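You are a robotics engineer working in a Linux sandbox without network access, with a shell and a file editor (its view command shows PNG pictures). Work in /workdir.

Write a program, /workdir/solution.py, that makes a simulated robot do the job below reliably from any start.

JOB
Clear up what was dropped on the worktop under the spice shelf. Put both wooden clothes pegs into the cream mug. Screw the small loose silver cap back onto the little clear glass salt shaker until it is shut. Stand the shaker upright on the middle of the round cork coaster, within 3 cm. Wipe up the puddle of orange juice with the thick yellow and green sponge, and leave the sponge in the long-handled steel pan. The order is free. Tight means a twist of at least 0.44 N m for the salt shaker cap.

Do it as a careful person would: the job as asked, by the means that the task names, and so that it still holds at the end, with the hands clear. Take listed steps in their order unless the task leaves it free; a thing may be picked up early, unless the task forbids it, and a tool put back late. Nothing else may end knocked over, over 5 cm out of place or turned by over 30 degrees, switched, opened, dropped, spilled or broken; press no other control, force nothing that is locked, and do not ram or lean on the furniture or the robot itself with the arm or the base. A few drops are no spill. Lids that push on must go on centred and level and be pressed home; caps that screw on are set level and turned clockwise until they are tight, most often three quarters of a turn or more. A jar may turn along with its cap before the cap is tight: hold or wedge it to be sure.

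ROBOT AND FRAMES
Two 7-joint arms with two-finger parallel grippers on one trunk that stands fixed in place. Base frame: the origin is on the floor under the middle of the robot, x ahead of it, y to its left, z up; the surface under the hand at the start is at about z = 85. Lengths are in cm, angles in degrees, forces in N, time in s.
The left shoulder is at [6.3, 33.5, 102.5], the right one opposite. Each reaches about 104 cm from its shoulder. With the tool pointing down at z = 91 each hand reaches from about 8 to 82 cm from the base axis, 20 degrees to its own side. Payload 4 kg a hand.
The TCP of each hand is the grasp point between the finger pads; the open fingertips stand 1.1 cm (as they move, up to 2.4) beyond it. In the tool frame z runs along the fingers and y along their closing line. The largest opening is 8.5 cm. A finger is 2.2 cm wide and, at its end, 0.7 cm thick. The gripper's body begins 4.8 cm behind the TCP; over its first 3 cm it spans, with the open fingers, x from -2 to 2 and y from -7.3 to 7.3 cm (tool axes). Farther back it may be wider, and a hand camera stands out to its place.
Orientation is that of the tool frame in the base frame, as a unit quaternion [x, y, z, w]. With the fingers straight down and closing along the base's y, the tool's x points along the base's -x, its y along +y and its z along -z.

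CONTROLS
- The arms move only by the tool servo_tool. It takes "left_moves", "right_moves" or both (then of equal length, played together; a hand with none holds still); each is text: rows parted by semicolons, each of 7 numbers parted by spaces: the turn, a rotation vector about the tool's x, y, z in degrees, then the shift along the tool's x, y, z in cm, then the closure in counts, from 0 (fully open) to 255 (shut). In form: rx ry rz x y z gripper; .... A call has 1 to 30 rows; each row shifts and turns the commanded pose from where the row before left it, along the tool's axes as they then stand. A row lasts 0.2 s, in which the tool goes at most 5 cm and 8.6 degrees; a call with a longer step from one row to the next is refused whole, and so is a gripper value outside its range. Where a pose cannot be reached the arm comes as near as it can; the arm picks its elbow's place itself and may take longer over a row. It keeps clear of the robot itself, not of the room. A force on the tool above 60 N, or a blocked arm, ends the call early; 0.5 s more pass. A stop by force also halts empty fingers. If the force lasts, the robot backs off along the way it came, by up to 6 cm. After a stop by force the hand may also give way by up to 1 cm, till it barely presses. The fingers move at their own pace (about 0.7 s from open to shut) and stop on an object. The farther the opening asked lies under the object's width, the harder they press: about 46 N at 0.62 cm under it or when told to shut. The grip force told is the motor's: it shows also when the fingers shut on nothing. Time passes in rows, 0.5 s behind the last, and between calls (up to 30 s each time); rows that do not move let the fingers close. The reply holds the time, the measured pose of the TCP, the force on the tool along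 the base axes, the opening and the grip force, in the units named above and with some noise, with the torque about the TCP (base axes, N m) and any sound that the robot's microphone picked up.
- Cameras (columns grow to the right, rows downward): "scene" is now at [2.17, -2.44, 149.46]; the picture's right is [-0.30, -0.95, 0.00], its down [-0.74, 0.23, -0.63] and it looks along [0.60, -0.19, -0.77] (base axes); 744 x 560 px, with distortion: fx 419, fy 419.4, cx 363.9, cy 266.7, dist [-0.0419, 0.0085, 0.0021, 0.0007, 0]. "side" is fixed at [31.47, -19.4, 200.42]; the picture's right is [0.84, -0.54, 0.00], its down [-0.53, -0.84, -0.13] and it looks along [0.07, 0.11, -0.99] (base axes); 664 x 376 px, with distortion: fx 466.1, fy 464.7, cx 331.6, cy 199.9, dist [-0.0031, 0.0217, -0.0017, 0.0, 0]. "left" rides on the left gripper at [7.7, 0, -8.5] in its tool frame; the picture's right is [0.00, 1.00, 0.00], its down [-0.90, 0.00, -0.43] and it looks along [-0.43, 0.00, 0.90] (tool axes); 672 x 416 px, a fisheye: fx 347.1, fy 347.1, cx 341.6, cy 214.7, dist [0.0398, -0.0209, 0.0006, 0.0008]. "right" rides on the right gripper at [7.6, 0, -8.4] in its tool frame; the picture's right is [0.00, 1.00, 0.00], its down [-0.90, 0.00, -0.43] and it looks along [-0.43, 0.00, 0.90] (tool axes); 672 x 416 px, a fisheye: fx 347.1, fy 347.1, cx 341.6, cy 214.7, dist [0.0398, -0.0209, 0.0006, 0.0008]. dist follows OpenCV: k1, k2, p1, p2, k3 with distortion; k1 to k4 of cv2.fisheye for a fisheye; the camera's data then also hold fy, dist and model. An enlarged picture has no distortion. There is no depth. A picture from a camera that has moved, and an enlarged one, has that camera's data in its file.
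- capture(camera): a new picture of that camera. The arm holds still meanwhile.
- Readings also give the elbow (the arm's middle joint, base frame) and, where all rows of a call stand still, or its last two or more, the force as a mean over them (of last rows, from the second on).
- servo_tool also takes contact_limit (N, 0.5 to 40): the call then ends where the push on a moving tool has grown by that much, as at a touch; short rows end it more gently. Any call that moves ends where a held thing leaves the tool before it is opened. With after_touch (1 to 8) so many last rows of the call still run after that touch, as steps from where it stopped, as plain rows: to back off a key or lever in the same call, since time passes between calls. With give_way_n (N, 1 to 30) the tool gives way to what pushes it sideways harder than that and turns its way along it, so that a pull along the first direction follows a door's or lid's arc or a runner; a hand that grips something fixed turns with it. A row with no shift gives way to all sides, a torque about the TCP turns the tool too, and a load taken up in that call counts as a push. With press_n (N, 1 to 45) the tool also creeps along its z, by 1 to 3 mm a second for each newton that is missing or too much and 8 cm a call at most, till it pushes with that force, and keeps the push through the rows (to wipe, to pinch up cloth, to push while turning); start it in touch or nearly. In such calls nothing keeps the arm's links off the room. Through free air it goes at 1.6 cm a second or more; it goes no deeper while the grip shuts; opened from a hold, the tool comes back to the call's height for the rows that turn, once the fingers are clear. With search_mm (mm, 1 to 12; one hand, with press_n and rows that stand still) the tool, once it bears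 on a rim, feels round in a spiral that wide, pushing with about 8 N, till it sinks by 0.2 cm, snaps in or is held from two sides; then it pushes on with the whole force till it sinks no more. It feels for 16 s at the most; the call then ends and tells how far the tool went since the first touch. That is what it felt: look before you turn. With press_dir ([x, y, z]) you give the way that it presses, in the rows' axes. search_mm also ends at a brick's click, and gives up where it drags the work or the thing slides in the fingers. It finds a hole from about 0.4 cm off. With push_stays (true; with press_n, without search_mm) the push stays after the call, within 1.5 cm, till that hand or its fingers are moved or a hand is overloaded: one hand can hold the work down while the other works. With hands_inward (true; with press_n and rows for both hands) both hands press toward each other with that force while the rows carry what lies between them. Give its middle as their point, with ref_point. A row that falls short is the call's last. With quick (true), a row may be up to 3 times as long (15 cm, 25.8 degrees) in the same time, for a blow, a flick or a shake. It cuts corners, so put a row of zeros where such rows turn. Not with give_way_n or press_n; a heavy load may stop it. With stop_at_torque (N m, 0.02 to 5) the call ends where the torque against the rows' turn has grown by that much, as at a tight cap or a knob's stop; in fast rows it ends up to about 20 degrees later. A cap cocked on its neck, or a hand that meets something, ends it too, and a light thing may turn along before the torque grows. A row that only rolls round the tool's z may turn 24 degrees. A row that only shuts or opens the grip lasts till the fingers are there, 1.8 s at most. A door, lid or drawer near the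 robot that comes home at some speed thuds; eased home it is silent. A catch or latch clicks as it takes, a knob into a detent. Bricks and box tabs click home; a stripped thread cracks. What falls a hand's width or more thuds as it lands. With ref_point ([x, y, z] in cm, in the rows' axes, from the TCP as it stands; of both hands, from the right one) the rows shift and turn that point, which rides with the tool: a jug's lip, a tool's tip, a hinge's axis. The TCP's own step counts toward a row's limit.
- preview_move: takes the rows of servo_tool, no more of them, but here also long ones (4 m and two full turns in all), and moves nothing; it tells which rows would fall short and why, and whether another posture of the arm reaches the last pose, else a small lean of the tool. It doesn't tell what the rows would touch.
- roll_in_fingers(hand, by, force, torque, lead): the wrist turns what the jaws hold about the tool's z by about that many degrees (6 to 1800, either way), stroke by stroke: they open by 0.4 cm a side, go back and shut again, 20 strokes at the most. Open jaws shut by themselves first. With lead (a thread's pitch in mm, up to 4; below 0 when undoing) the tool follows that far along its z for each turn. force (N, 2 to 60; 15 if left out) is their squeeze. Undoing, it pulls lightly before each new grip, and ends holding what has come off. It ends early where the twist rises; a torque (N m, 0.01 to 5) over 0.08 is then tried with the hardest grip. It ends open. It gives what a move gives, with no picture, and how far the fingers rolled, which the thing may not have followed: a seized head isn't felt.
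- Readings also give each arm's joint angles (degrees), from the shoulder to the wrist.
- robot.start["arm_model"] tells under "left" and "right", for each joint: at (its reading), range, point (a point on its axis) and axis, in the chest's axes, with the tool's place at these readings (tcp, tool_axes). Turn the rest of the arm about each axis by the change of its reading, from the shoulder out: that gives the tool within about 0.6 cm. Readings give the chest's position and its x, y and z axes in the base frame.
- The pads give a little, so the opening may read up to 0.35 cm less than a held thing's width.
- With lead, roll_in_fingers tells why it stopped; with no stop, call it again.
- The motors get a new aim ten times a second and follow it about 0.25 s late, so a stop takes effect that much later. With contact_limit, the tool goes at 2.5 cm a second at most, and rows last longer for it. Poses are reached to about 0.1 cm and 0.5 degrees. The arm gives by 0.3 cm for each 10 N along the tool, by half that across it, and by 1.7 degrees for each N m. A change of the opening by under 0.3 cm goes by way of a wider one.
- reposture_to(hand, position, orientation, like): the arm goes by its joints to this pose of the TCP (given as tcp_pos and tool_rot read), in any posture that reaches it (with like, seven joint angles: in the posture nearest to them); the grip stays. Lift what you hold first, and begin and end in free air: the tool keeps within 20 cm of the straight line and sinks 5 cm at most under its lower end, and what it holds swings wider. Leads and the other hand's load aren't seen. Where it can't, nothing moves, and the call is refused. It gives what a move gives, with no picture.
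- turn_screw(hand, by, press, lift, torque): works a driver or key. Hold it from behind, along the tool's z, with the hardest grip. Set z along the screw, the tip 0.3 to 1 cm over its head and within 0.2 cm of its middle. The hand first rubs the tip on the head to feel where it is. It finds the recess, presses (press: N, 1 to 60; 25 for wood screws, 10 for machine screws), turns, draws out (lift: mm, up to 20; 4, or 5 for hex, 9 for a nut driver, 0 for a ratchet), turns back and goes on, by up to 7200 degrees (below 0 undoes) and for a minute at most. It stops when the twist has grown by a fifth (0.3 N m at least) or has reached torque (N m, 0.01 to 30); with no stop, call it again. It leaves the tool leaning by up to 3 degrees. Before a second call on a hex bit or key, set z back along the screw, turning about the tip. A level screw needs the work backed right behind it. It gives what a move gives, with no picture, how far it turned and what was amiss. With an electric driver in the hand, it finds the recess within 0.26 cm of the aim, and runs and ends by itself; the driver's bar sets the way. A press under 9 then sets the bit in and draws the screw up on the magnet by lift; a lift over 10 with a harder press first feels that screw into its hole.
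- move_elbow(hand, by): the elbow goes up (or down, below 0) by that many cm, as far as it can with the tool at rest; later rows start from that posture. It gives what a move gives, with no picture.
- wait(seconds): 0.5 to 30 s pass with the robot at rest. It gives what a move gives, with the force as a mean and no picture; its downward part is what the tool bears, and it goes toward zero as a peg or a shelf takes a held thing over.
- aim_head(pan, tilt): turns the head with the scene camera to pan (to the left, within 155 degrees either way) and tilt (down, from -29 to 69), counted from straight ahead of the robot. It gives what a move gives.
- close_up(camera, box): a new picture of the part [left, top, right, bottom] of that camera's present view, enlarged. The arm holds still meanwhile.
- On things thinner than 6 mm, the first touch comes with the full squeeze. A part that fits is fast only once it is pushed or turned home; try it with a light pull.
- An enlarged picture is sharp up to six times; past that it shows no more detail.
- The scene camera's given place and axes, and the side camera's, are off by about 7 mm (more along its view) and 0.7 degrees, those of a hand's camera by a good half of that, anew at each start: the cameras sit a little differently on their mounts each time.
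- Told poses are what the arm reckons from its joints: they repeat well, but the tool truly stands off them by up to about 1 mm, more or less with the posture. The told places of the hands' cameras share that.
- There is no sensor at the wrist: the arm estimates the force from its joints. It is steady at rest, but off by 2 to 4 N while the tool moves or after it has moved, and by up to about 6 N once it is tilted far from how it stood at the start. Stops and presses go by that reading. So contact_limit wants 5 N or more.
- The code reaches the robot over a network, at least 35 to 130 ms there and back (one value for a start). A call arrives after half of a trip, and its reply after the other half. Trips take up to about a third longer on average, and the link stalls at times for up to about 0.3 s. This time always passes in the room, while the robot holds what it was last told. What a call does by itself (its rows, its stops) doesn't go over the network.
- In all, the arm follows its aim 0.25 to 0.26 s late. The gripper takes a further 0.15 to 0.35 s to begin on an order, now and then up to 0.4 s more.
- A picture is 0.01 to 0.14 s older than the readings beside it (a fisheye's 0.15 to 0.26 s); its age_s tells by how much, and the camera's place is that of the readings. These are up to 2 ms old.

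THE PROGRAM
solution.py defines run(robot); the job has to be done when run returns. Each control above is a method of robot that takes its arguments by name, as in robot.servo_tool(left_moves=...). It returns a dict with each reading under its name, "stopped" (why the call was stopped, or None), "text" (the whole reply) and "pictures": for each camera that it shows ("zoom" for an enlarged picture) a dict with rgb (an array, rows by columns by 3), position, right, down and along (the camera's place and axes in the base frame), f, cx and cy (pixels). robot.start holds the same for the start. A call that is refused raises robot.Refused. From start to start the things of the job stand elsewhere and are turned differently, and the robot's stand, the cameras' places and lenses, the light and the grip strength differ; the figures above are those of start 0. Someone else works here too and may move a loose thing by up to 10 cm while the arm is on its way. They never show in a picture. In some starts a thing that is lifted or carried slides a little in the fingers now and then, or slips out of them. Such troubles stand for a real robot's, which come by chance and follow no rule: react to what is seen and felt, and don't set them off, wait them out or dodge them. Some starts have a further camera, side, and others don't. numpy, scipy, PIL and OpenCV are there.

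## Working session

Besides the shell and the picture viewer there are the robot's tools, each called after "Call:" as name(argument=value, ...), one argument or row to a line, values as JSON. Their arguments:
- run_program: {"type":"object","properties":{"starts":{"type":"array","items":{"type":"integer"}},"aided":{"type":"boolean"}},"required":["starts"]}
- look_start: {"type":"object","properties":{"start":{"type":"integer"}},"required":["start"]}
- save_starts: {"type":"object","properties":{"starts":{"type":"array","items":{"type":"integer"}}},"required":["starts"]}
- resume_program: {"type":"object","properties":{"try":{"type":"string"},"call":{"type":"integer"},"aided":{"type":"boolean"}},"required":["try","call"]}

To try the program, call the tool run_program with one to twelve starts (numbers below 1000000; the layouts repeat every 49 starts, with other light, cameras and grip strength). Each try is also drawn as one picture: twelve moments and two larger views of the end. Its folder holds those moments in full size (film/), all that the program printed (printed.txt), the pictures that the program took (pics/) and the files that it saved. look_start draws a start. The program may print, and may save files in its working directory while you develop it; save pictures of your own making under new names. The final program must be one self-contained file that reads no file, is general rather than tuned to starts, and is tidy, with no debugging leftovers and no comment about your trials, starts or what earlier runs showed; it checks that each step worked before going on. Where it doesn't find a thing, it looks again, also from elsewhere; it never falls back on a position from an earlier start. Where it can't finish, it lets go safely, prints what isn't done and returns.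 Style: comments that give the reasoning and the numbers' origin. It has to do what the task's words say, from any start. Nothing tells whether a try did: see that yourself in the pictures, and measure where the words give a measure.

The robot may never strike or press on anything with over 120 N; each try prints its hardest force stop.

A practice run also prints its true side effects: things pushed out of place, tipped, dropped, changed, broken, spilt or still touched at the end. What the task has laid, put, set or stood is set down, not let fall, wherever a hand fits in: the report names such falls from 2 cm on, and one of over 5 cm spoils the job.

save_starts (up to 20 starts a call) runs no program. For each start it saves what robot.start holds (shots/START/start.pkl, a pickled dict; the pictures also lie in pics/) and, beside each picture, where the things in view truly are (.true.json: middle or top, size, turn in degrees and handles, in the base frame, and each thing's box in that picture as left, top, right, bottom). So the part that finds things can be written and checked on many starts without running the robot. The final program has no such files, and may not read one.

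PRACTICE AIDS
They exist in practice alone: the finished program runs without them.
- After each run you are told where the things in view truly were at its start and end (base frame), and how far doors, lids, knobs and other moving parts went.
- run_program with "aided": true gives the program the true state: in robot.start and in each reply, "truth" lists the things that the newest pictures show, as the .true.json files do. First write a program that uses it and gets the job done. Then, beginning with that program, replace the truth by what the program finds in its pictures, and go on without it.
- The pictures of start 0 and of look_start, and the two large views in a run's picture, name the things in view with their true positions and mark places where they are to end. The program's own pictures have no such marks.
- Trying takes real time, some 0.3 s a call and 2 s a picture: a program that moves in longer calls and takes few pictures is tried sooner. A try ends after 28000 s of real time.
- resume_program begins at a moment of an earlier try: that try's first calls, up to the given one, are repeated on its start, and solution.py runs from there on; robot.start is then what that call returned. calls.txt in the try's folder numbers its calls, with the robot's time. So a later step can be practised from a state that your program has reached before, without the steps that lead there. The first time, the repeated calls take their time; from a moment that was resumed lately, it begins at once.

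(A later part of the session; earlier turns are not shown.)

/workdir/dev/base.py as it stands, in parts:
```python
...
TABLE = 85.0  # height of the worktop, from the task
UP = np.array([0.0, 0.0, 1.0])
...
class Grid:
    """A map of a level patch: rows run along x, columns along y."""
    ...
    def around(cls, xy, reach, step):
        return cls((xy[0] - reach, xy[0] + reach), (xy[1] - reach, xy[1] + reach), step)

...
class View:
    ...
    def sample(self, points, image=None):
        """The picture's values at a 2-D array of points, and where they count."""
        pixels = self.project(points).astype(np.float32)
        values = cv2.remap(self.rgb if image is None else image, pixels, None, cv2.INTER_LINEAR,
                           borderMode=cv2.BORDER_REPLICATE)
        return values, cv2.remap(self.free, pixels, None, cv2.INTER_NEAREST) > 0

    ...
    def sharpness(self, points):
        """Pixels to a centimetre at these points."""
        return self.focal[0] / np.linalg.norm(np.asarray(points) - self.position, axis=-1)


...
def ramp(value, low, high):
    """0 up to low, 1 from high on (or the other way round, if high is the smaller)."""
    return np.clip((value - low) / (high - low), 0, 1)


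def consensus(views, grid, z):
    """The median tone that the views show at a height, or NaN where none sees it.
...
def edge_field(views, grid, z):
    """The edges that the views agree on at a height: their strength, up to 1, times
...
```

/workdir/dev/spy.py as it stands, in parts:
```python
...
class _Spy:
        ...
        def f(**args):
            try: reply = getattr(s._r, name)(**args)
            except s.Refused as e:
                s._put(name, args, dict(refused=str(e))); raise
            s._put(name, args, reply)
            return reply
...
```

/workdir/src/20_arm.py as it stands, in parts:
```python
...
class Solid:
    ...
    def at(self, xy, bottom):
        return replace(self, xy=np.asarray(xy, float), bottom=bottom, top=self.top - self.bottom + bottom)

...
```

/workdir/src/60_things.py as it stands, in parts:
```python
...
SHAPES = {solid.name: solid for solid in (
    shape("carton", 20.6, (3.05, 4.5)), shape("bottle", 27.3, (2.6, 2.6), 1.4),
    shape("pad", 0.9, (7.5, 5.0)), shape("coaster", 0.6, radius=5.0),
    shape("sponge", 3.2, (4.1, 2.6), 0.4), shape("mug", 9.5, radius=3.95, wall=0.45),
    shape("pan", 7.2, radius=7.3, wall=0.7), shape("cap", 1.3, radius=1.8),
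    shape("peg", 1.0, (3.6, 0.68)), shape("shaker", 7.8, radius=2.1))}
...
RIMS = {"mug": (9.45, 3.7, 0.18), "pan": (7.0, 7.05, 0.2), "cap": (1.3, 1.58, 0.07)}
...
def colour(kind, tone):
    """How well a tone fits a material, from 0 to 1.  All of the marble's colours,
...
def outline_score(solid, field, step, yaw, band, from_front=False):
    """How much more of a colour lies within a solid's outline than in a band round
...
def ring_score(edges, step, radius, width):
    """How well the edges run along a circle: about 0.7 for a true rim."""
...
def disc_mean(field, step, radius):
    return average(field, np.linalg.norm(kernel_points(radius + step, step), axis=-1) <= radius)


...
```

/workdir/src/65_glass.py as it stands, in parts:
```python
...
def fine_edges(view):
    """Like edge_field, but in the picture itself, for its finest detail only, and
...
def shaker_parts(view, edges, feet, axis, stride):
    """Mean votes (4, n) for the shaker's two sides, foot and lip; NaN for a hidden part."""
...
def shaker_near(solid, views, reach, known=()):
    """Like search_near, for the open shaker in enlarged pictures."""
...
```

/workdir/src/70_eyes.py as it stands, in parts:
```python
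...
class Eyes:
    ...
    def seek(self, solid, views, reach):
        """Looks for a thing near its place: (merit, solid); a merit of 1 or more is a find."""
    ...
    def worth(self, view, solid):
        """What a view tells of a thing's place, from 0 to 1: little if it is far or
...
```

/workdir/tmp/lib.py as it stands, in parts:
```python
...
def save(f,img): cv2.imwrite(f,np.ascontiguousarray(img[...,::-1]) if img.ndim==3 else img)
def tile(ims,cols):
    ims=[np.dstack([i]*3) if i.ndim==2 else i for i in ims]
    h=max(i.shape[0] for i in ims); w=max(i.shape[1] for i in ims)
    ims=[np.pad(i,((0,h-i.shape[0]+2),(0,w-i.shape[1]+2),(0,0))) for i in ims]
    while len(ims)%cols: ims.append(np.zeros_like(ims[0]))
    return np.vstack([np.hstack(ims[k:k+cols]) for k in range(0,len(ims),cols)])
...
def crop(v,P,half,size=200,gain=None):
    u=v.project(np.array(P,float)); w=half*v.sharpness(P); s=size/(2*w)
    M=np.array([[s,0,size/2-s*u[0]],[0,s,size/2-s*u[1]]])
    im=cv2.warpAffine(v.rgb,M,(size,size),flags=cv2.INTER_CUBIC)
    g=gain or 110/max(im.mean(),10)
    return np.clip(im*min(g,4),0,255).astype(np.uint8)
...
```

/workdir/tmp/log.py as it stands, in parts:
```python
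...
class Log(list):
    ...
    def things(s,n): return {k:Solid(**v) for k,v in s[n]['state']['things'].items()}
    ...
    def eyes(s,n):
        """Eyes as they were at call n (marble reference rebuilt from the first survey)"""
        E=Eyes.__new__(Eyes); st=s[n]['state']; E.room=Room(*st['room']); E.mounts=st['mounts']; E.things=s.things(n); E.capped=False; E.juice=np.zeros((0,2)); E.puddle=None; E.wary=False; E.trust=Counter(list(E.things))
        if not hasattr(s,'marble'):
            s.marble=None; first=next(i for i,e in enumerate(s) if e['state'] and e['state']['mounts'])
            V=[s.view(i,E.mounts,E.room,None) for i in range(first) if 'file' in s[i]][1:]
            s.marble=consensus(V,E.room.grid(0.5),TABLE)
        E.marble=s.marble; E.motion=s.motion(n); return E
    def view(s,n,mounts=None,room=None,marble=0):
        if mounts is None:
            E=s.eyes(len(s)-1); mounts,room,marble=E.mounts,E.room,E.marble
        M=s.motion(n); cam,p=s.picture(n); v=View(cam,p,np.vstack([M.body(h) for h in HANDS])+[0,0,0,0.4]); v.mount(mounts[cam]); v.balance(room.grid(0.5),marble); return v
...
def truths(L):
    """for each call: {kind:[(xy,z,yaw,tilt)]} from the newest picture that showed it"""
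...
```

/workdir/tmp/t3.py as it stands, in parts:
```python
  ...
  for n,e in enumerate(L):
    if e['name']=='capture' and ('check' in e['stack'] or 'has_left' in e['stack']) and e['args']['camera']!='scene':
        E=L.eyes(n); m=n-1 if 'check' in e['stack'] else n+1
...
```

View /workdir/runs/030_start0/film.png

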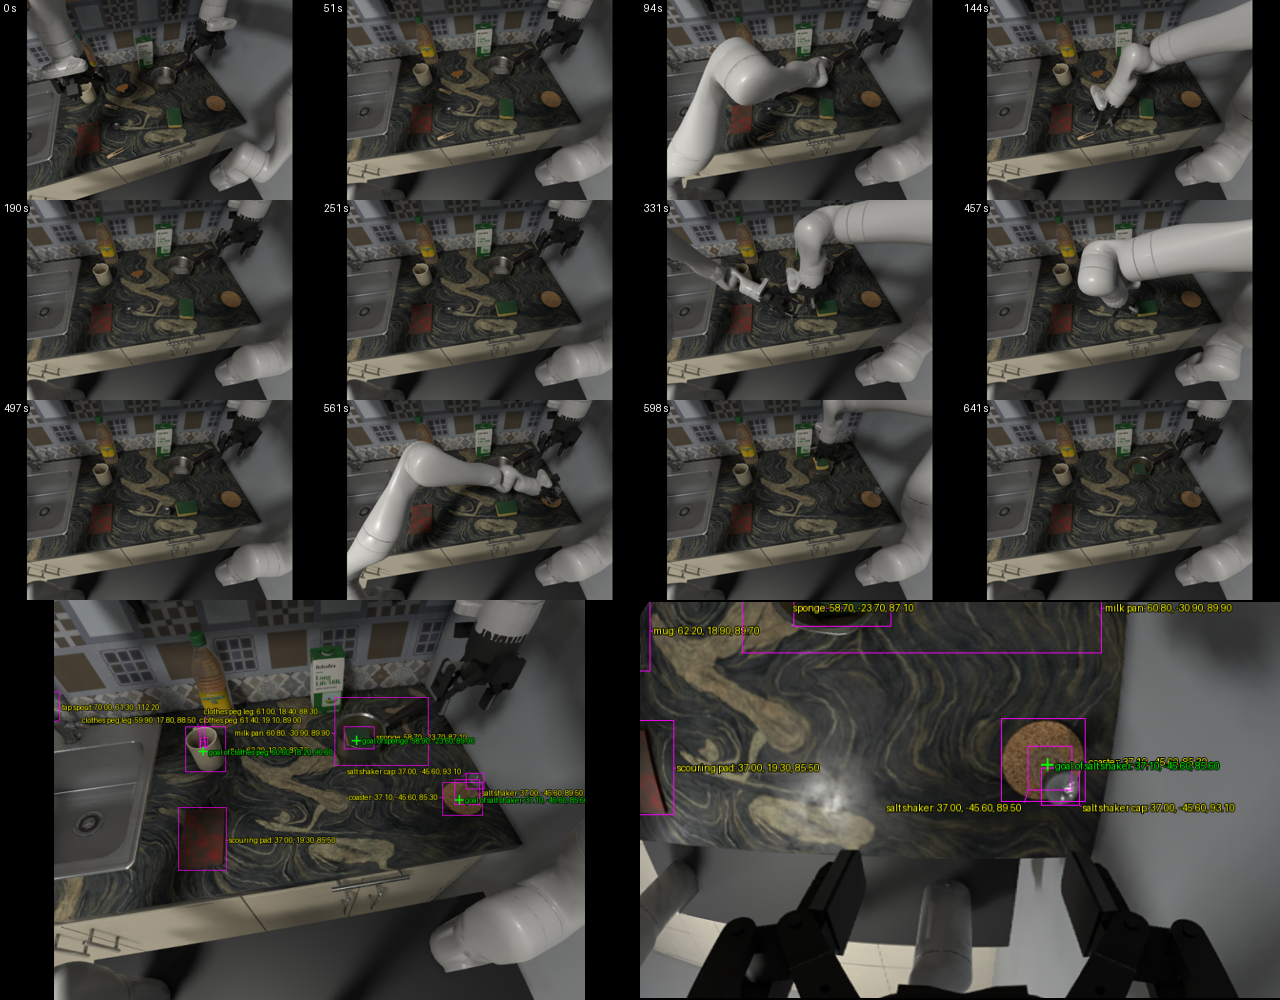

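```bash
cd /workdir/tmp; export OMP_NUM_THREADS=1; cat ../src/65_glass.py; python3 log.py 030_start2 18 75 | cut -c1-150; python3 - <<'E'
from log import *
L=Log('030_start0'); TT=truths(L)
ims=[]
for n in (238,241,242):
    v=L.view(n); E=L.eyes(n); E.capped=True; s=E.things['shaker']
    print(n,v.camera,s.xy,s.top,TT[n]['shaker'],TT[n]['cap'],E.worth(v,s),E.seek(s,[v],1.5))
    ims.append(crop(v,np.r_[s.xy,92],7,400))
save('/workdir/tmp/o.png',tile(ims,3))
E
```

```text
# ---------------------------------------------------------------------------
# Seeing the glass shaker
#
# Clear glass is all but invisible in plain pictures.  Enlarged to 25 pixels a
# centimetre or more, though, the marble's veins are soft while the glass still
# has hair-thin edges, and those are matched with the outline it should have.
# ---------------------------------------------------------------------------

# The shaker's outer radius at heights over its foot, fitted to those edges.
SHAKER_PROFILE = np.array([(0.25, 2.08), (0.9, 2.06), (1.6, 2.0), (2.5, 1.94), (3.5, 1.9), (4.5, 1.86),
                           (5.2, 1.8), (5.8, 1.68), (6.4, 1.53), (7.0, 1.49), (7.8, 1.47)])


def fine_edges(view):
    """Like edge_field, but in the picture itself, for its finest detail only, and
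    measured against the grain and the veins round about."""
    light = np.sqrt(view.rgb.mean(2) + 5)
    down, right = np.gradient(blur(light, 0.6) - blur(light, 1.5))
    energy = blur(right * right + down * down, 1.3)
    grain = np.exp(blur(np.log(energy + 1e-9), 15))
    edges = blur(np.dstack([right * right - down * down, 2 * right * down]), 1.3) / (energy + 2.5 * grain)[..., None]
    return np.where(view.free[..., None] > 0, edges, np.nan).astype(np.float32)


def outline_votes(view, edges, centres, axis, radius, taper=0.0, angle=None, side=1):
    """How well the picture's edges follow a body of revolution at one of its rings:
    where the line of sight grazes it on one side, or at an angle from its near point."""
    sight = view.position - centres
    along = sight @ axis
    inward = sight - along[..., None] * axis
    distance = np.linalg.norm(inward, axis=-1, keepdims=True) + 1e-6
    inward /= distance
    across = np.cross(axis, inward)
    if angle is None:
        cos = np.clip((radius - taper * along[..., None]) / distance, -0.95, 0.95)
        sin = side * np.sqrt(1 - cos ** 2)
    else:
        cos, sin = heading(angle)
    normal = cos * inward + sin * across
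    tangent = axis - taper * normal if angle is None else cos * across - sin * inward
    pixels = view.project(centres + radius * normal)
    run = (view.project(centres + radius * normal + 0.1 * tangent) - pixels) @ [1, 1j]
    run = (run / (np.abs(run) + 1e-9)) ** 2
    column, row = np.clip(np.rint(pixels), 0, np.array(edges.shape[1::-1]) - 1).astype(int).T
    found = edges[row, column]  # the picture's border is NaN
    return -found[..., 0] * run.real - found[..., 1] * run.imag


def shaker_parts(view, edges, feet, axis, stride):
    """Mean votes (4, n) for the shaker's two sides, foot and lip; NaN for a hidden part."""
    heights = np.arange(1.0, 7.1, 0.33)
    radii = np.interp(heights, *SHAKER_PROFILE.T)
    tapers = np.minimum(-np.gradient(radii, heights), 0.15)
    parts = [[dict(height=h, radius=r, taper=t, side=side) for h, r, t in zip(heights, radii, tapers)]
             for side in (1, -1)]
    parts.append([dict(height=0.25, radius=2.08, angle=angle) for angle in range(-75, 76, 15)])
    parts.append([dict(height=7.8, radius=1.47, angle=angle) for angle in range(110, 251, 14)])
    means = []
    for probes in parts:
        votes = np.array([outline_votes(view, edges, feet + probe.pop("height") * axis, axis, **probe)
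                          for probe in probes[stride // 2::stride]])
        seen = np.isfinite(votes).sum(0)
        means.append(np.where(seen > 0.4 * len(votes), np.nansum(votes, 0) / np.maximum(seen, 1), np.nan))
    return np.array(means)


def shaker_score(view, edges, feet, axis=UP, stride=1):
    """A geometric mean, so that a few strong edges of some other thing don't pass
    for the whole outline.  A hidden part counts as a poor one."""
    parts = np.nan_to_num(shaker_parts(view, edges, feet, axis, stride), nan=0.05)
    return np.exp(np.average(np.log(np.maximum(parts, -0.05) + 0.1), 0, (3, 3, 2, 2))) - 0.1


def shaker_near(solid, views, reach, known=()):
    """Like search_near, for the open shaker in enlarged pictures."""
    edges = [fine_edges(view) for view in views]
    best, xy = -1.0, solid.xy
    for span, step in ((reach, 0.1), (0.12, 0.03)):
        feet = Grid.around(xy, span, step).at_height(solid.bottom).reshape(-1, 3)
        for other in known:
            feet = feet[other.beside(feet) > 1.5]
        if not len(feet):
            return -1.0, None
        # A third of the outline is enough to weed out most places.
        for stride in (3, 1):
            score = np.mean([shaker_score(*pair, feet, UP, stride) for pair in zip(views, edges)], 0)
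            feet, best = feet[np.argsort(-score)[:300]], score.max()
        xy = feet[0, :2]
    return best, solid.at(xy, solid.bottom)
18 23s sv trace<travel<lookouts r [ 51.9 -11.  108.1  39.8   0.2   0.2] o8.53 F[-1. -0. -0.]
19 23s capture lookouts<survey<_run_code 022_right.png
20 25s sv trace<travel<lookouts r [ 45.  -11.  108.   20.4  -0.1   0. ] o8.53 F[0. 0. 2.]
21 25s capture lookouts<survey<_run_code 024_right.png
22 26s sv trace<travel<lookouts r [ 39.  -11.  108.   -0.2   0.1   0. ] o8.53 F[0. 1. 0.]
23 26s capture lookouts<survey<_run_code 026_right.png
24 29s sv trace<travel<park r [ 41.  -36.1 113.   -0.3   0.3   0. ] o8.53 F[-1.  1. -2.]
25 31s sv trace<travel<lookouts l [ 39.   23.  108.    0.   -0.1   0.1] o8.53 F[ 0. -0.  0.]
26 31s capture lookouts<survey<_run_code 030_left.png
27 32s sv trace<travel<lookouts l [ 45.   22.9 108.1  20.    0.2   0.2] o8.53 F[-0. -1.  0.]
28 32s capture lookouts<survey<_run_code 032_left.png
29 34s sv trace<travel<lookouts l [ 52.   23.  108.   39.6  -0.4  -0.1] o8.53 F[-1. -2. -1.]
30 34s capture lookouts<survey<_run_code 035_left.png
31 36s sv trace<travel<lookouts l [ 52.    1.  107.8  40.2  -0.   -0.1] o8.53 F[-1.  0. -0.]
32 36s capture lookouts<survey<_run_code 037_left.png
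33 38s sv trace<travel<lookouts l [ 45.    1.  108.1  20.    0.2  -0. ] o8.53 F[-0.  0.  1.]
34 38s capture lookouts<survey<_run_code 039_left.png
35 39s sv trace<travel<lookouts l [ 39.    1.  108.    0.3   0.1   0.1] o8.53 F[-1. -0. -0.]
36 39s capture lookouts<survey<_run_code 042_left.png
37 43s reposture_to straighten<park<lookouts l [ 38.9   1.  107.9   0.4   0.3 -44.6] o8.53 F[ 1. -1. -1.]
38 46s sv trace<travel<park l [ 43.2  43.  111.8  -0.1  -0.5   9.8] o8.53 F[ 1. -0. -1.]
39 46s close_up zoom<scan_for_shaker<find_open_shaker 046_zoom.png
40 46s close_up zoom<scan_for_shaker<find_open_shaker 048_zoom.png
41 46s close_up zoom<scan_for_shaker<find_open_shaker 049_zoom.png
42 46s close_up zoom<scan_for_shaker<find_open_shaker 050_zoom.png
43 46s close_up zoom<scan_for_shaker<find_open_shaker 051_zoom.png
44 46s close_up zoom<scan_for_shaker<find_open_shaker 052_zoom.png
45 61s sv trace<travel<look_at r [ 23.7  -8.6 102.8  17.5  10.   30. ] o8.53 F[-0. -0. -1.]
46 61s capture look_at<find_open_shaker<survey 054_right.png
47 61s close_up zoom<seek<find_open_shaker 055_zoom.png
48 62s sv trace<travel<park l [ 43.   43.  112.    0.1   0.1  10.2] o8.53 F[ 0.  0. -1.]
49 66s sv trace<travel<park r [ 41.  -36.  113.2   0.1  -0.2  -0.2] o8.53 F[ 0.  1. -1.]
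50 68s sv trace<travel<look_at r [ 23.6  -8.7 103.   17.4  10.1  30.1] o8.53 F[-1. -0. -2.]
51 68s capture look_at<find_open_shaker<survey 061_right.png
52 68s close_up zoom<seek<find_open_shaker 062_zoom.png
53 70s sv trace<travel<park l [ 43.   42.9 112.    0.1   0.1   9.8] o8.53 F[-1. -2. -0.]
54 73s sv trace<travel<park r [ 41.2 -36.  113.   -0.2   0.1   0.3] o8.53 F[-1.  1. -1.]
55 77s sv trace<travel<look_at r [ 24.4  -9.5 102.9  10.2  16.9  59.8] o8.53 F[-0. -1. -2.]
56 77s capture look_at<find_open_shaker<survey 067_right.png
57 77s close_up zoom<seek<find_open_shaker 068_zoom.png
58 78s sv trace<travel<park l [ 43.   43.  112.   -0.2   0.2  10. ] o8.53 F[ 0. -2. -0.]
59 81s sv trace<travel<park r [ 41.1 -36.  112.9  -0.1  -0.    0.1] o8.53 F[0. 0. 0.]
60 82s sv trace<travel<lookouts r [ 39.  -34.6 108.1   0.   -0.1   0.2] o8.53 F[-2. -1. -3.]
61 82s capture lookouts<find_open_shaker<survey 073_right.png
62 82s close_up zoom<scan_for_shaker<find_open_shaker 074_zoom.png
63 82s close_up zoom<scan_for_shaker<find_open_shaker 075_zoom.png
64 82s close_up zoom<scan_for_shaker<find_open_shaker 076_zoom.png
65 82s close_up zoom<scan_for_shaker<find_open_shaker 077_zoom.png
66 82s close_up zoom<scan_for_shaker<find_open_shaker 078_zoom.png
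67 82s close_up zoom<scan_for_shaker<find_open_shaker 079_zoom.png
68 82s close_up zoom<scan_for_shaker<find_open_shaker 080_zoom.png
69 82s close_up zoom<scan_for_shaker<find_open_shaker 081_zoom.png
70 88s sv trace<travel<look_at r [ 23.9  -8.7 103.   17.8  10.3  29.7] o8.53 F[-2.  2. -3.]
71 88s capture look_at<find_open_shaker<survey 084_right.png
72 88s close_up zoom<seek<find_open_shaker 085_zoom.png
73 89s sv trace<travel<park l [ 43.   43.  112.   -0.2  -0.4  10.1] o8.53 F[ 1. -1. -1.]
74 92s sv trace<travel<park r [ 41.  -36.  113.1   0.1  -0.2   0.1] o8.53 F[-1. -0. -1.]
238 scene [ 32.1  -10.68] 93.2 [(array([ 32.2, -10.3]), 88.9, 45.0, 0)] [(array([ 32.2, -10.3]), 92.5, 9.0, 0)] 0.2523981863343263 (0.9763955407672458, Solid(name='shaker', xy=array([ 31.71, -10.41]), top=93.2, half=(0.0, 0.0), radius=2.1, yaw=0.0, wall=0.0, bottom=85.0))
241 scene [ 32.1  -10.68] 93.2 [(array([ 32.2, -10.3]), 88.9, 45.0, 0)] [(array([ 32.2, -10.3]), 92.5, 9.0, 0)] 0.0 (-2.2222222222222223, None)
242 right [ 32.1  -10.68] 93.2 [(array([ 32.2, -10.3]), 88.9, 45.0, 0)] [(array([ 32.2, -10.3]), 92.5, 9.0, 0)] 0.9956007751150366 (0.5772423081927829, Solid(name='shaker', xy=array([ 32.05, -10.34]), top=93.2, half=(0.0, 0.0), radius=2.1, yaw=0.0, wall=0.0, bottom=85.0))
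```

View /workdir/tmp/o.png

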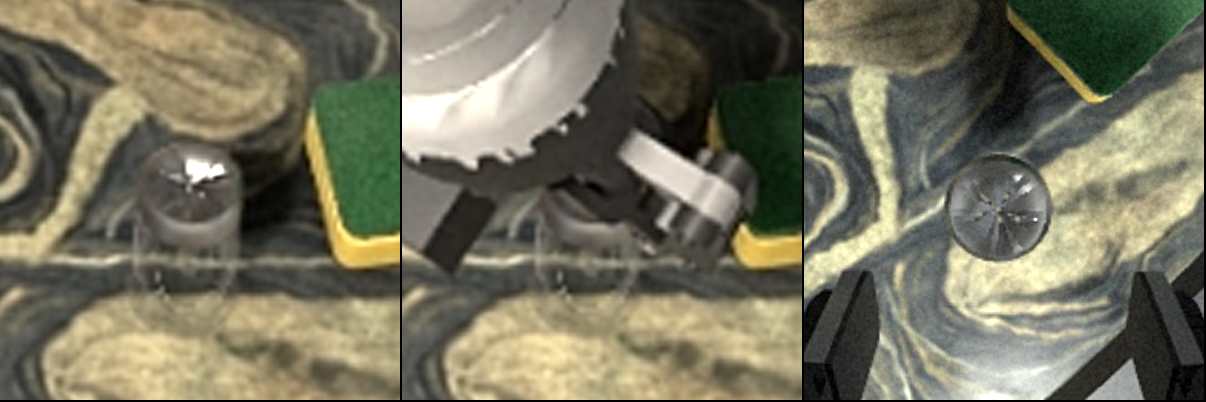

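```bash
cd /workdir/tmp; export OMP_NUM_THREADS=1; cat > t4.py <<'E'
from log import *
L=Log(sys.argv[1]); TT=truths(L); ims=[]
for n,e in enumerate(L):
    if e['name']=='close_up' and 'shaker' in TT[n]:
        t=TT[n]['shaker'][0]; P=np.r_[t[0],89]
        if not ('scan_for_shaker' in e['stack'] or 'seek' in e['stack']): continue
        v=L.view(n)
        if not v.sample(P[None,None])[1].all(): continue
        s=SHAPES['shaker'].at(t[0],TABLE); sc,f=shaker_near(s,[v],0.5)
        parts=shaker_parts(v,fine_edges(v),np.r_[f.xy,85][None],UP,1)[:,0]
        sc2,f2=shaker_near(s,[v],2.5)
        d=v.position-P; el=np.degrees(np.arcsin(d[2]/np.linalg.norm(d)))
        print(n,v.camera,e['stack'][3:5],'px %.0f el %.0f dist %.0f'%(v.sharpness(P),el,np.linalg.norm(d)),'%.2f'%sc,f.xy-t[0],parts,'| %.2f'%sc2,f2.xy-t[0],flush=True)
        if len(ims)<12 and n>=int(sys.argv[2]): ims.append(cv2.putText(crop(v,P,6,320),str(n),(5,20),0,0.7,(255,255,0),2))
        if n>int(sys.argv[3]): break
save('/workdir/tmp/o.png',tile(ims,4))
E
python3 t4.py 030_start2 0 480
```

```text
40 scene ['find_open_shaker', 'survey'] px 30 el 63 dist 67 0.17 [-0.38 -0.07] [ nan 0.34 0.08 0.34] | 0.16 [ 0.5  -0.37]
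42 scene ['find_open_shaker', 'survey'] px 33 el 63 dist 67 0.30 [-0.1  -0.03] [0.43 0.44  nan 0.35] | 0.30 [-0.1  -0.03]
44 scene ['find_open_shaker', 'survey'] px 30 el 63 dist 67 0.36 [-0.13 -0.03] [0.42 0.45 0.24 0.31] | 0.36 [-0.13 -0.03]
47 right ['find_open_shaker', 'survey'] px 37 el 77 dist 25 0.17 [-0.03 -0.2 ] [0.28 0.25 0.06 0.08] | 0.17 [-0.03 -0.2 ]
52 right ['find_open_shaker', 'survey'] px 37 el 76 dist 26 0.16 [-0.1  -0.23] [0.28 0.16 0.1  0.1 ] | 0.16 [-0.1  -0.23]
57 right ['find_open_shaker', 'survey'] px 37 el 76 dist 26 0.23 [-0.03 -0.2 ] [0.44 0.32 0.15 0.06] | 0.23 [-0.03 -0.2 ]
62 right ['find_open_shaker', 'survey'] px 13 el 39 dist 44 0.16 [-0.07  0.  ] [0.15 0.26 0.17 0.06] | 0.16 [-0.07  0.  ]
72 right ['find_open_shaker', 'survey'] px 37 el 77 dist 26 0.16 [-0.06 -0.2 ] [0.28 0.21 0.08 0.05] | 0.16 [-0.06 -0.2 ]
140 right ['find_open_shaker', 'survey'] px 18 el 59 dist 35 0.14 [-0.17 -0.13] [0.43  nan  nan 0.15] | 0.16 [-1.87  0.37]
142 right ['find_open_shaker', 'survey'] px 22 el 59 dist 35 0.27 [-0.1  -0.16] [0.4  0.35 0.15 0.17] | 0.27 [-0.1  -0.16]
143 right ['find_open_shaker', 'survey'] px 26 el 59 dist 35 0.26 [-0.1  -0.13] [0.42 0.34 0.16 0.12] | 0.26 [-0.1  -0.13]
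151 right ['find_open_shaker', 'survey'] px 37 el 76 dist 26 0.19 [-0.03 -0.2 ] [0.32 0.29 0.09 0.07] | 0.19 [-0.03 -0.2 ]
156 right ['find_open_shaker', 'survey'] px 37 el 77 dist 25 0.18 [-0.  -0.2] [0.26 0.26 0.1  0.09] | 0.18 [-0.  -0.2]
161 right ['find_open_shaker', 'survey'] px 36 el 74 dist 26 0.19 [-0.   -0.26] [0.3  0.29 0.08 0.08] | 0.19 [-0.   -0.26]
166 right ['find_open_shaker', 'survey'] px 18 el 60 dist 32 0.15 [-0.1 -0.2] [0.43  nan  nan 0.18] | 0.16 [-2.23  0.9 ]
167 right ['find_open_shaker', 'survey'] px 23 el 60 dist 32 0.19 [-0.13 -0.1 ] [0.51  nan 0.23 0.13] | 0.19 [-0.13 -0.1 ]
169 right ['find_open_shaker', 'survey'] px 22 el 60 dist 32 0.26 [-0.13 -0.07] [0.43 0.32 0.19 0.1 ] | 0.26 [-0.13 -0.07]
170 right ['find_open_shaker', 'survey'] px 27 el 60 dist 32 0.29 [-0.16 -0.1 ] [0.45 0.31 0.2  0.18] | 0.29 [-0.16 -0.1 ]
175 right ['find_open_shaker', 'survey'] px 37 el 77 dist 26 0.17 [-0.   -0.23] [0.3  0.23 0.04 0.1 ] | 0.17 [-0.   -0.23]
181 right ['find_open_shaker', 'survey'] px 37 el 77 dist 26 0.18 [ 0.03 -0.2 ] [0.33 0.22 0.08 0.08] | 0.18 [ 0.03 -0.2 ]
186 right ['find_open_shaker', 'survey'] px 37 el 76 dist 26 0.17 [-0.   -0.17] [0.33 0.24 0.03 0.11] | 0.17 [-0.   -0.17]
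192 left ['find_open_shaker', 'survey'] px 15 el 42 dist 41 0.20 [-0.07 -0.2 ] [0.27 0.21 0.23 0.1 ] | 0.20 [-0.07 -0.2 ]
193 left ['find_open_shaker', 'survey'] px 12 el 42 dist 41 0.15 [-0.47  0.04] [ nan 0.56 0.1   nan] | 0.15 [-0.94 -0.64]
283 left ['find_open_shaker', 'survey'] px 22 el 59 dist 35 0.19 [-0.1  -0.04] [0.25  nan 0.21 0.45] | 0.19 [-0.1  -0.04]
284 left ['find_open_shaker', 'survey'] px 25 el 59 dist 35 0.15 [ 0.07 -0.47] [0.41  nan 0.2   nan] | 0.15 [-0.53 -0.54]
302 left ['find_open_shaker', 'survey'] px 22 el 61 dist 32 0.34 [-0.16  0.01] [0.35 0.35 0.22 0.47] | 0.34 [-0.16  0.01]
303 left ['find_open_shaker', 'survey'] px 27 el 61 dist 32 0.23 [-0.1  -0.06] [0.36  nan 0.25 0.53] | 0.23 [-0.1  -0.06]
304 left ['find_open_shaker', 'survey'] px 19 el 61 dist 32 0.23 [-0.16 -0.03] [0.34 0.35 0.21  nan] | 0.23 [-0.16 -0.03]
305 left ['find_open_shaker', 'survey'] px 21 el 61 dist 32 0.32 [-0.13 -0.07] [0.37 0.29 0.23 0.4 ] | 0.32 [-0.13 -0.07]
308 right ['find_open_shaker', 'survey'] px 37 el 77 dist 26 0.19 [-0.04 -0.17] [0.32 0.31 0.06 0.08] | 0.19 [-0.04 -0.17]
433 scene ['find_open_shaker', 'survey'] px 30 el 63 dist 67 0.17 [-0.4  0. ] [ nan 0.34 0.09 0.38] | 0.17 [-0.4  0. ]
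435 scene ['find_open_shaker', 'survey'] px 33 el 63 dist 67 0.30 [-0.13 -0.03] [0.42 0.42  nan 0.35] | 0.30 [-0.13 -0.03]
437 scene ['find_open_shaker', 'survey'] px 30 el 63 dist 67 0.36 [-0.13 -0.03] [0.41 0.44 0.24 0.32] | 0.36 [-0.13 -0.03]
440 right ['find_open_shaker', 'survey'] px 37 el 77 dist 26 0.18 [-0.03 -0.26] [0.26 0.24 0.07 0.13] | 0.18 [-0.03 -0.26]
445 right ['find_open_shaker', 'survey'] px 37 el 77 dist 26 0.20 [-0.03 -0.2 ] [0.32 0.22 0.08 0.17] | 0.20 [-0.03 -0.2 ]
452 scene ['track', 'check'] px 31 el 63 dist 67 0.36 [-0.1  -0.03] [0.4  0.42 0.25 0.35] | 0.36 [-0.1  -0.03]
460 right ['track', 'check'] px 39 el 67 dist 20 0.16 [-0.1 -0.1] [0.26 0.21 0.12  nan] | 0.16 [-0.1 -0.1]
461 right ['seek', 'track'] px 23 el 67 dist 20 0.15 [-0.03 -0.06] [0.26 0.18 0.12  nan] | 0.15 [-0.03 -0.06]
462 right ['seek', 'track'] px 19 el 67 dist 20 0.16 [-0.03 -0.07] [0.27 0.19 0.14  nan] | 0.16 [-0.03 -0.07]
476 left ['track', 'check'] px 39 el 43 dist 18 0.21 [-0.37 -0.4 ] [0.29 0.24 0.08 0.2 ] | 0.21 [-0.37 -0.4 ]
```

View /workdir/tmp/o.png

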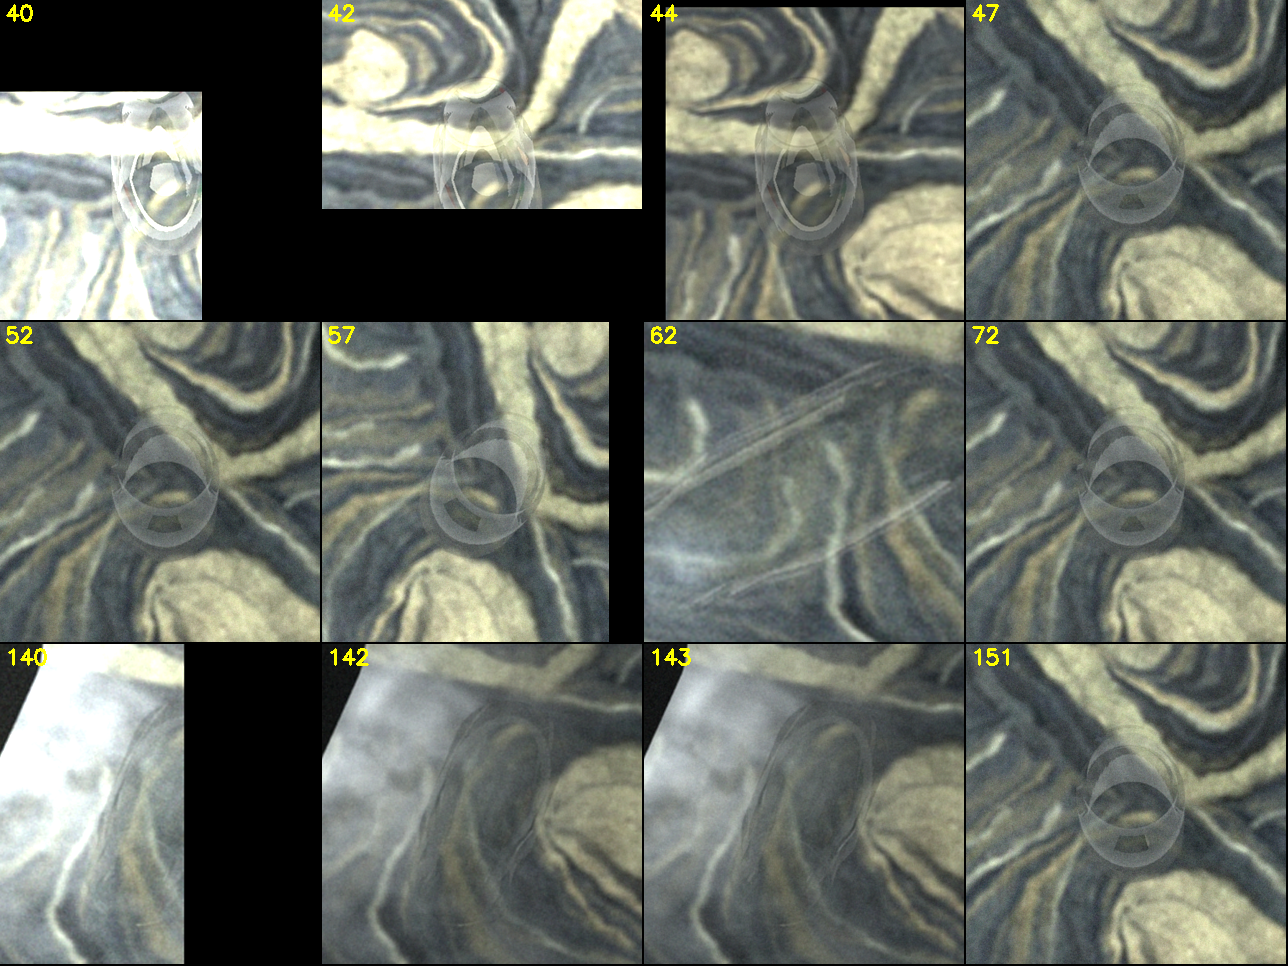

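```bash
cd /workdir/tmp; export OMP_NUM_THREADS=1; cat > t5.py <<'E'
from log import *
def comps(views,xy,height,reach,step):
    grid=Grid.around(xy,reach+3.2,step); level,radius,width=RIMS['cap']
    tone=consensus(views,grid,TABLE+level+height)
    ring=ring_score(edge_field(views,grid,TABLE+level+height),grid.step,radius,width)
    col=0.6+0.8*np.nan_to_num(disc_mean(colour('cap',tone),grid.step,radius),nan=0.5)
    br=0.4+0.6*ramp(outline_score(replace(SHAPES['cap'],radius=radius),tone[...,2],grid.step,0,0.6),0,0.6)
    d=np.linalg.norm(grid.xy-xy,axis=-1)
    return [np.nan_to_num(a,nan=-1) for a in (ring,ring*col,ring*col*br)],d
for run in sys.argv[1:]:
  L=Log(run); TT=truths(L); print(run)
  for n,e in enumerate(L):
    if e['name']=='capture' and ('check' in e['stack'] or 'has_left' in e['stack']) and 'cap' in TT[n]:
        E=L.eyes(n); t=TT[n]['cap'][0]; h=t[1]-85.7
        name='cap' if 'cap' in E.things else 'shaker' if 'shaker' in E.things and E.things['shaker'].top>93 else None
        if not name: continue
        v=L.view(n); s=E.things[name]; w=E.worth(v,s)
        if w<0.05: continue
        h=0 if name=='cap' else s.top-1.3-85
        A,d=comps([v],t[0],h,1.0,0.06); B,d2=comps([v],t[0],h,11,0.15)
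        print(n,v.camera[:1],name,'w %.2f'%w,'true',np.array([a[d<0.7].max() for a in A]),'coarse',np.array([a[d2<0.7].max() for a in B]),'false',np.array([a[(d2>1.5)&(d2<11)].max() for a in B]),flush=True)
E
(python3 t5.py 030_start0 030_start1 030_start2 > a.txt &  python3 t5.py 030_start4 030_start5 030_start6 029_start3 > b.txt; wait); cat a.txt b.txt | awk '/start/ || /shaker/ || !/ s cap/ || NR%4==0'
```

```text
030_start0
53 l cap w 0.09 true [0.91 1.12 0.95] coarse [0.88 1.06 0.89] false [0.33 0.35 0.34]
66 s cap w 0.21 true [0.61 0.73 0.63] coarse [0.57 0.68 0.58] false [0.4  0.24 0.18]
77 r cap w 0.71 true [0.67 0.79 0.67] coarse [0.6  0.71 0.6 ] false [0.31 0.26 0.14]
89 s cap w 0.21 true [0.62 0.8  0.71] coarse [0.57 0.73 0.63] false [0.4  0.24 0.19]
117 s cap w 0.21 true [0.63 0.77 0.68] coarse [0.58 0.7  0.62] false [0.39 0.25 0.18]
171 r cap w 0.91 true [0.74 0.9  0.9 ] coarse [0.75 0.91 0.91] false [0.38 0.28 0.2 ]
238 s shaker w 0.25 true [0.53 0.66 0.44] coarse [0.5  0.64 0.44] false [0.42 0.31 0.17]
242 r shaker w 1.00 true [0.59 0.65 0.26] coarse [0.48 0.51 0.2 ] false [0.45 0.35 0.31]
317 s shaker w 0.25 true [0.55 0.66 0.45] coarse [0.51 0.61 0.42] false [0.44 0.43 0.18]
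318 l shaker w 0.94 true [0.5  0.53 0.31] coarse [0.44 0.48 0.28] false [0.73 0.59 0.31]
334 s shaker w 0.15 true [0.52 0.64 0.4 ] coarse [0.47 0.58 0.4 ] false [0.48 0.33 0.13]
337 s shaker w 0.15 true [0.55 0.65 0.42] coarse [0.5  0.6  0.41] false [0.46 0.32 0.23]
344 s shaker w 0.15 true [0.54 0.64 0.36] coarse [0.5  0.6  0.37] false [0.46 0.36 0.21]
349 s shaker w 0.15 true [0.59 0.74 0.38] coarse [0.53 0.66 0.37] false [0.54 0.54 0.28]
354 s shaker w 0.15 true [0.55 0.65 0.41] coarse [0.48 0.58 0.39] false [0.46 0.31 0.13]
030_start1
47 s cap w 0.11 true [0.5  0.57 0.43] coarse [0.48 0.56 0.42] false [0.39 0.27 0.12]
69 s cap w 0.16 true [0.59 0.75 0.67] coarse [0.56 0.72 0.63] false [0.35 0.29 0.14]
91 s cap w 0.16 true [0.59 0.73 0.65] coarse [0.58 0.72 0.63] false [0.34 0.27 0.16]
122 s cap w 0.16 true [0.59 0.71 0.62] coarse [0.56 0.67 0.6 ] false [0.34 0.27 0.15]
127 l cap w 1.00 true [0.89 1.17 1.17] coarse [0.87 1.15 1.15] false [0.72 0.52 0.28]
192 s shaker w 0.16 true [0.65 0.83 0.64] coarse [0.62 0.78 0.6 ] false [0.44 0.37 0.16]
196 r shaker w 1.00 true [0.76 0.96 0.96] coarse [0.72 0.91 0.91] false [0.42 0.32 0.2 ]
212 s shaker w 0.10 true [0.58 0.6  0.4 ] coarse [0.53 0.55 0.38] false [0.28 0.23 0.15]
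030_start2
325 l cap w 0.54 true [0.79 0.86 0.86] coarse [0.77 0.85 0.85] false [0.37 0.3  0.17]
344 s cap w 0.15 true [0.68 0.78 0.77] coarse [0.65 0.75 0.74] false [0.37 0.29 0.16]
365 s cap w 0.15 true [0.66 0.82 0.7 ] coarse [0.62 0.78 0.67] false [0.36 0.28 0.16]
395 s cap w 0.15 true [0.64 0.75 0.64] coarse [0.59 0.69 0.58] false [0.37 0.26 0.16]
451 r cap w 0.95 true [0.86 1.01 1.01] coarse [0.84 0.98 0.98] false [0.39 0.27 0.23]
527 s shaker w 0.19 true [0.52 0.67 0.43] coarse [0.45 0.59 0.37] false [0.34 0.27 0.18]
530 s shaker w 0.19 true [0.62 0.78 0.63] coarse [0.59 0.74 0.6 ] false [0.57 0.34 0.29]
531 l shaker w 1.00 true [0.8  0.94 0.7 ] coarse [0.65 0.78 0.56] false [0.79 0.79 0.17]
547 s shaker w 0.11 true [0.55 0.63 0.5 ] coarse [0.55 0.63 0.49] false [0.27 0.22 0.11]
030_start4
47 r cap w 0.44 true [0.92 1.23 1.23] coarse [0.93 1.25 1.25] false [0.38 0.31 0.17]
70 s cap w 0.15 true [0.5  0.65 0.53] coarse [0.49 0.63 0.5 ] false [0.3  0.2  0.12]
71 r cap w 0.31 true [0.92 1.22 1.22] coarse [0.86 1.14 1.14] false [0.39 0.38 0.26]
90 s cap w 0.15 true [0.53 0.71 0.58] coarse [0.51 0.68 0.55] false [0.28 0.21 0.12]
120 s cap w 0.15 true [0.53 0.71 0.58] coarse [0.52 0.68 0.55] false [0.29 0.21 0.11]
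130 l cap w 1.00 true [0.88 1.09 1.09] coarse [0.87 1.09 1.09] false [0.46 0.39 0.19]
195 s shaker w 0.15 true [0.49 0.66 0.43] coarse [0.44 0.59 0.38] false [0.46 0.35 0.15]
199 l shaker w 1.00 true [0.79 1.01 0.9 ] coarse [0.71 0.89 0.79] false [0.54 0.33 0.16]
216 s shaker w 0.17 true [0.43 0.56 0.39] coarse [0.4  0.52 0.37] false [0.29 0.25 0.11]
030_start5
54 s cap w 0.20 true [0.59 0.77 0.75] coarse [0.61 0.79 0.78] false [0.38 0.23 0.18]
77 s cap w 0.20 true [0.52 0.67 0.67] coarse [0.53 0.69 0.67] false [0.34 0.29 0.14]
101 s cap w 0.20 true [0.57 0.74 0.6 ] coarse [0.5  0.65 0.53] false [0.33 0.23 0.12]
102 r cap w 0.49 true [0.79 0.99 0.85] coarse [0.72 0.9  0.76] false [0.45 0.43 0.17]
127 s cap w 0.20 true [0.56 0.74 0.59] coarse [0.49 0.65 0.53] false [0.38 0.23 0.17]
137 l cap w 1.00 true [0.89 1.14 1.14] coarse [0.86 1.08 1.08] false [0.39 0.37 0.17]
213 s shaker w 0.26 true [0.51 0.66 0.44] coarse [0.45 0.58 0.41] false [0.45 0.29 0.22]
216 s shaker w 0.26 true [0.56 0.72 0.53] coarse [0.49 0.64 0.5 ] false [0.47 0.39 0.26]
217 l shaker w 1.00 true [0.89 1.02 1.02] coarse [0.87 1.   1.  ] false [0.64 0.64 0.15]
233 s shaker w 0.20 true [0.52 0.65 0.44] coarse [0.48 0.6  0.4 ] false [0.3  0.25 0.11]
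030_start6
49 s cap w 0.15 true [0.6  0.68 0.68] coarse [0.62 0.7  0.7 ] false [0.37 0.32 0.18]
81 s cap w 0.15 true [0.54 0.65 0.51] coarse [0.5  0.6  0.48] false [0.39 0.24 0.18]
97 r cap w 0.22 true [0.87 0.92 0.87] coarse [0.84 0.88 0.81] false [0.34 0.44 0.42]
127 s cap w 0.15 true [0.63 0.76 0.66] coarse [0.57 0.69 0.6 ] false [0.39 0.23 0.18]
132 r cap w 0.95 true [0.89 0.85 0.8 ] coarse [0.87 0.83 0.79] false [0.42 0.39 0.31]
198 s shaker w 0.19 true [0.48 0.59 0.42] coarse [0.48 0.59 0.41] false [0.4  0.29 0.15]
201 s shaker w 0.19 true [0.51 0.64 0.47] coarse [0.49 0.62 0.46] false [0.52 0.47 0.22]
202 l shaker w 1.00 true [0.6  0.68 0.41] coarse [0.51 0.57 0.34] false [0.52 0.52 0.2 ]
218 s shaker w 0.11 true [0.55 0.65 0.41] coarse [0.49 0.59 0.37] false [0.32 0.31 0.17]
029_start3
67 r cap w 0.73 true [0.91 1.13 1.09] coarse [0.93 1.15 1.11] false [0.59 0.61 0.61]
88 s cap w 0.16 true [0.56 0.7  0.56] coarse [0.51 0.63 0.51] false [0.49 0.41 0.16]
109 s cap w 0.16 true [0.54 0.69 0.59] coarse [0.5  0.64 0.54] false [0.5  0.39 0.15]
114 r cap w 0.12 true [0.71 0.78 0.66] coarse [0.67 0.74 0.63] false [0.34 0.47 0.44]
135 s cap w 0.16 true [0.55 0.67 0.57] coarse [0.52 0.63 0.54] false [0.53 0.41 0.17]
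150 l cap w 0.93 true [0.85 1.06 1.06] coarse [0.82 1.03 1.03] false [0.42 0.39 0.33]
223 s shaker w 0.21 true [0.52 0.62 0.4 ] coarse [0.49 0.58 0.41] false [0.49 0.34 0.15]
227 r shaker w 1.00 true [0.83 0.96 0.95] coarse [0.77 0.9  0.87] false [0.34 0.31 0.3 ]
243 s shaker w 0.15 true [0.43 0.51 0.37] coarse [0.44 0.52 0.37] false [0.3  0.28 0.13]
```

```bash
cd /workdir/tmp; export OMP_NUM_THREADS=1; cat ed.py d1.py d2.py diag.py; python3 d2.py 10 27 26
```

```text
def edit(p,pairs):
    p='/workdir/src/'+p; s=open(p).read()
    for a,b in pairs:
        if isinstance(a,tuple):
            i=s.index(a[0]); j=s.index(a[1],i) if a[1] else len(s); s=s[:i]+b+s[j:]
        else:
            assert s.count(a)==1,(p,a,s.count(a)); s=s.replace(a,b)
    open(p,'w').write(s)
from diag import *
i=int(sys.argv[1]); job,r=setup(i); E=job.eyes; M=job.motion; E.survey()
for k,t in E.things.items(): print(k,t.xy.round(1),round(t.yaw))
print(E.room)
name=sys.argv[2]
poses,hovers,costs=options(GRIP_POSES[kind_of(name)](E.things[name]))
touching=(name,'worktop','pad','coaster')
for hand in sys.argv[3:]:
    op=GRIPS[kind_of(name)].approach[1]
    legs=[Leg(hovers,op),Leg(poses,op,touching=touching)]
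    explain(M,hand,legs)
from diag import *
def draw(i):
    job,r=setup(i); E=job.eyes; E.survey(); g=Grid((18,102),(-62,45),0.25); im=np.full(g.xy.shape[:2]+(3,),255,np.uint8)
    im[(g.xy[...,0]>E.room.back)|(g.xy[...,1]<E.room.side)|(g.xy[...,0]<E.room.front)]=150
    im[np.abs(g.xy[...,0]-(E.room.back-25))<0.2]=100
    im[np.linalg.norm(g.xy-E.puddle,axis=-1)<3.4]=(255,160,0)
    C=dict(peg=(150,90,0),mug=(200,200,100),pan=(60,60,60),handle=(0,0,0),sponge=(0,160,0),pad=(200,0,0),coaster=(200,140,80),cap=(90,90,255),shaker=(0,200,255),carton=(0,255,0),bottle=(255,230,0))
    for t in E.things.values():
        for s in with_handle(t): im[s.beside(g.xy)<0]=C[kind_of(s.name)]
    im=np.ascontiguousarray(im[::-1,::-1]); cv2.putText(im,str(i),(5,20),0,0.7,(0,0,0),2); return im
save('/workdir/tmp/o.png',tile([draw(int(i)) for i in sys.argv[1:]],4))
from mock import *
def why(M,hand,centres,radii,leg):
    full=M.solids; S=full(); best=(9,'')
    for s in S:
        M.solids=lambda:[s]; g=M.clearance(hand,centres,radii,replace(leg,ignoring=leg.ignoring+('arm',))).min()
        if g<best[0]: best=(g,s.name)
    M.solids=lambda:[]; g=M.clearance(hand,centres,radii,leg).min()
    if g<best[0]: best=(g,'arm')
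    M.solids=full; return best
def explain(M,hand,legs,which=None):
    """each option's legs played from the ideal posture at the first pose"""
    A=M.arms[hand]; turns=M.unwound(hand,legs[0].poses)-legs[0].poses
    for i in which if which is not None else range(len(turns)):
        P=[l.poses[i]+turns[i] for l in legs]; out='%3d yaw %4.0f lean %s z %.1f:'%(i,P[1][5],P[1][3:5].round(),P[1][2]); q=A.elbow_up(P[0])
        for k,(l,p) in enumerate(zip(legs,P)):
            q=A.follow(q[None],axes_of(p)[None],p[None,:3],6)[0]; c,r=A.spheres(q[None],M.shape(l)); g,n=why(M,hand,c,r,l); m=max(l.margin,1.0 if k==0 else 0)
            e=np.linalg.norm(A.forward(q[None])[3][0]-p[:3])
            if g<m or A.slack(q)<4 or e>0.3: out+=' leg%d %s %.1f slack %.0f err %.1f q %s'%(k,n,g,A.slack(q),e,q.round()); break
        else: out+=' OK'
        print(out)
def spy(M):
    calls=[]; P=M.plan
    def plan(hand,legs,costs=0.0,after=None):
        r=P(hand,legs,costs,after); calls.append((hand,legs,r)); return r
    M.plan=plan; return calls
```

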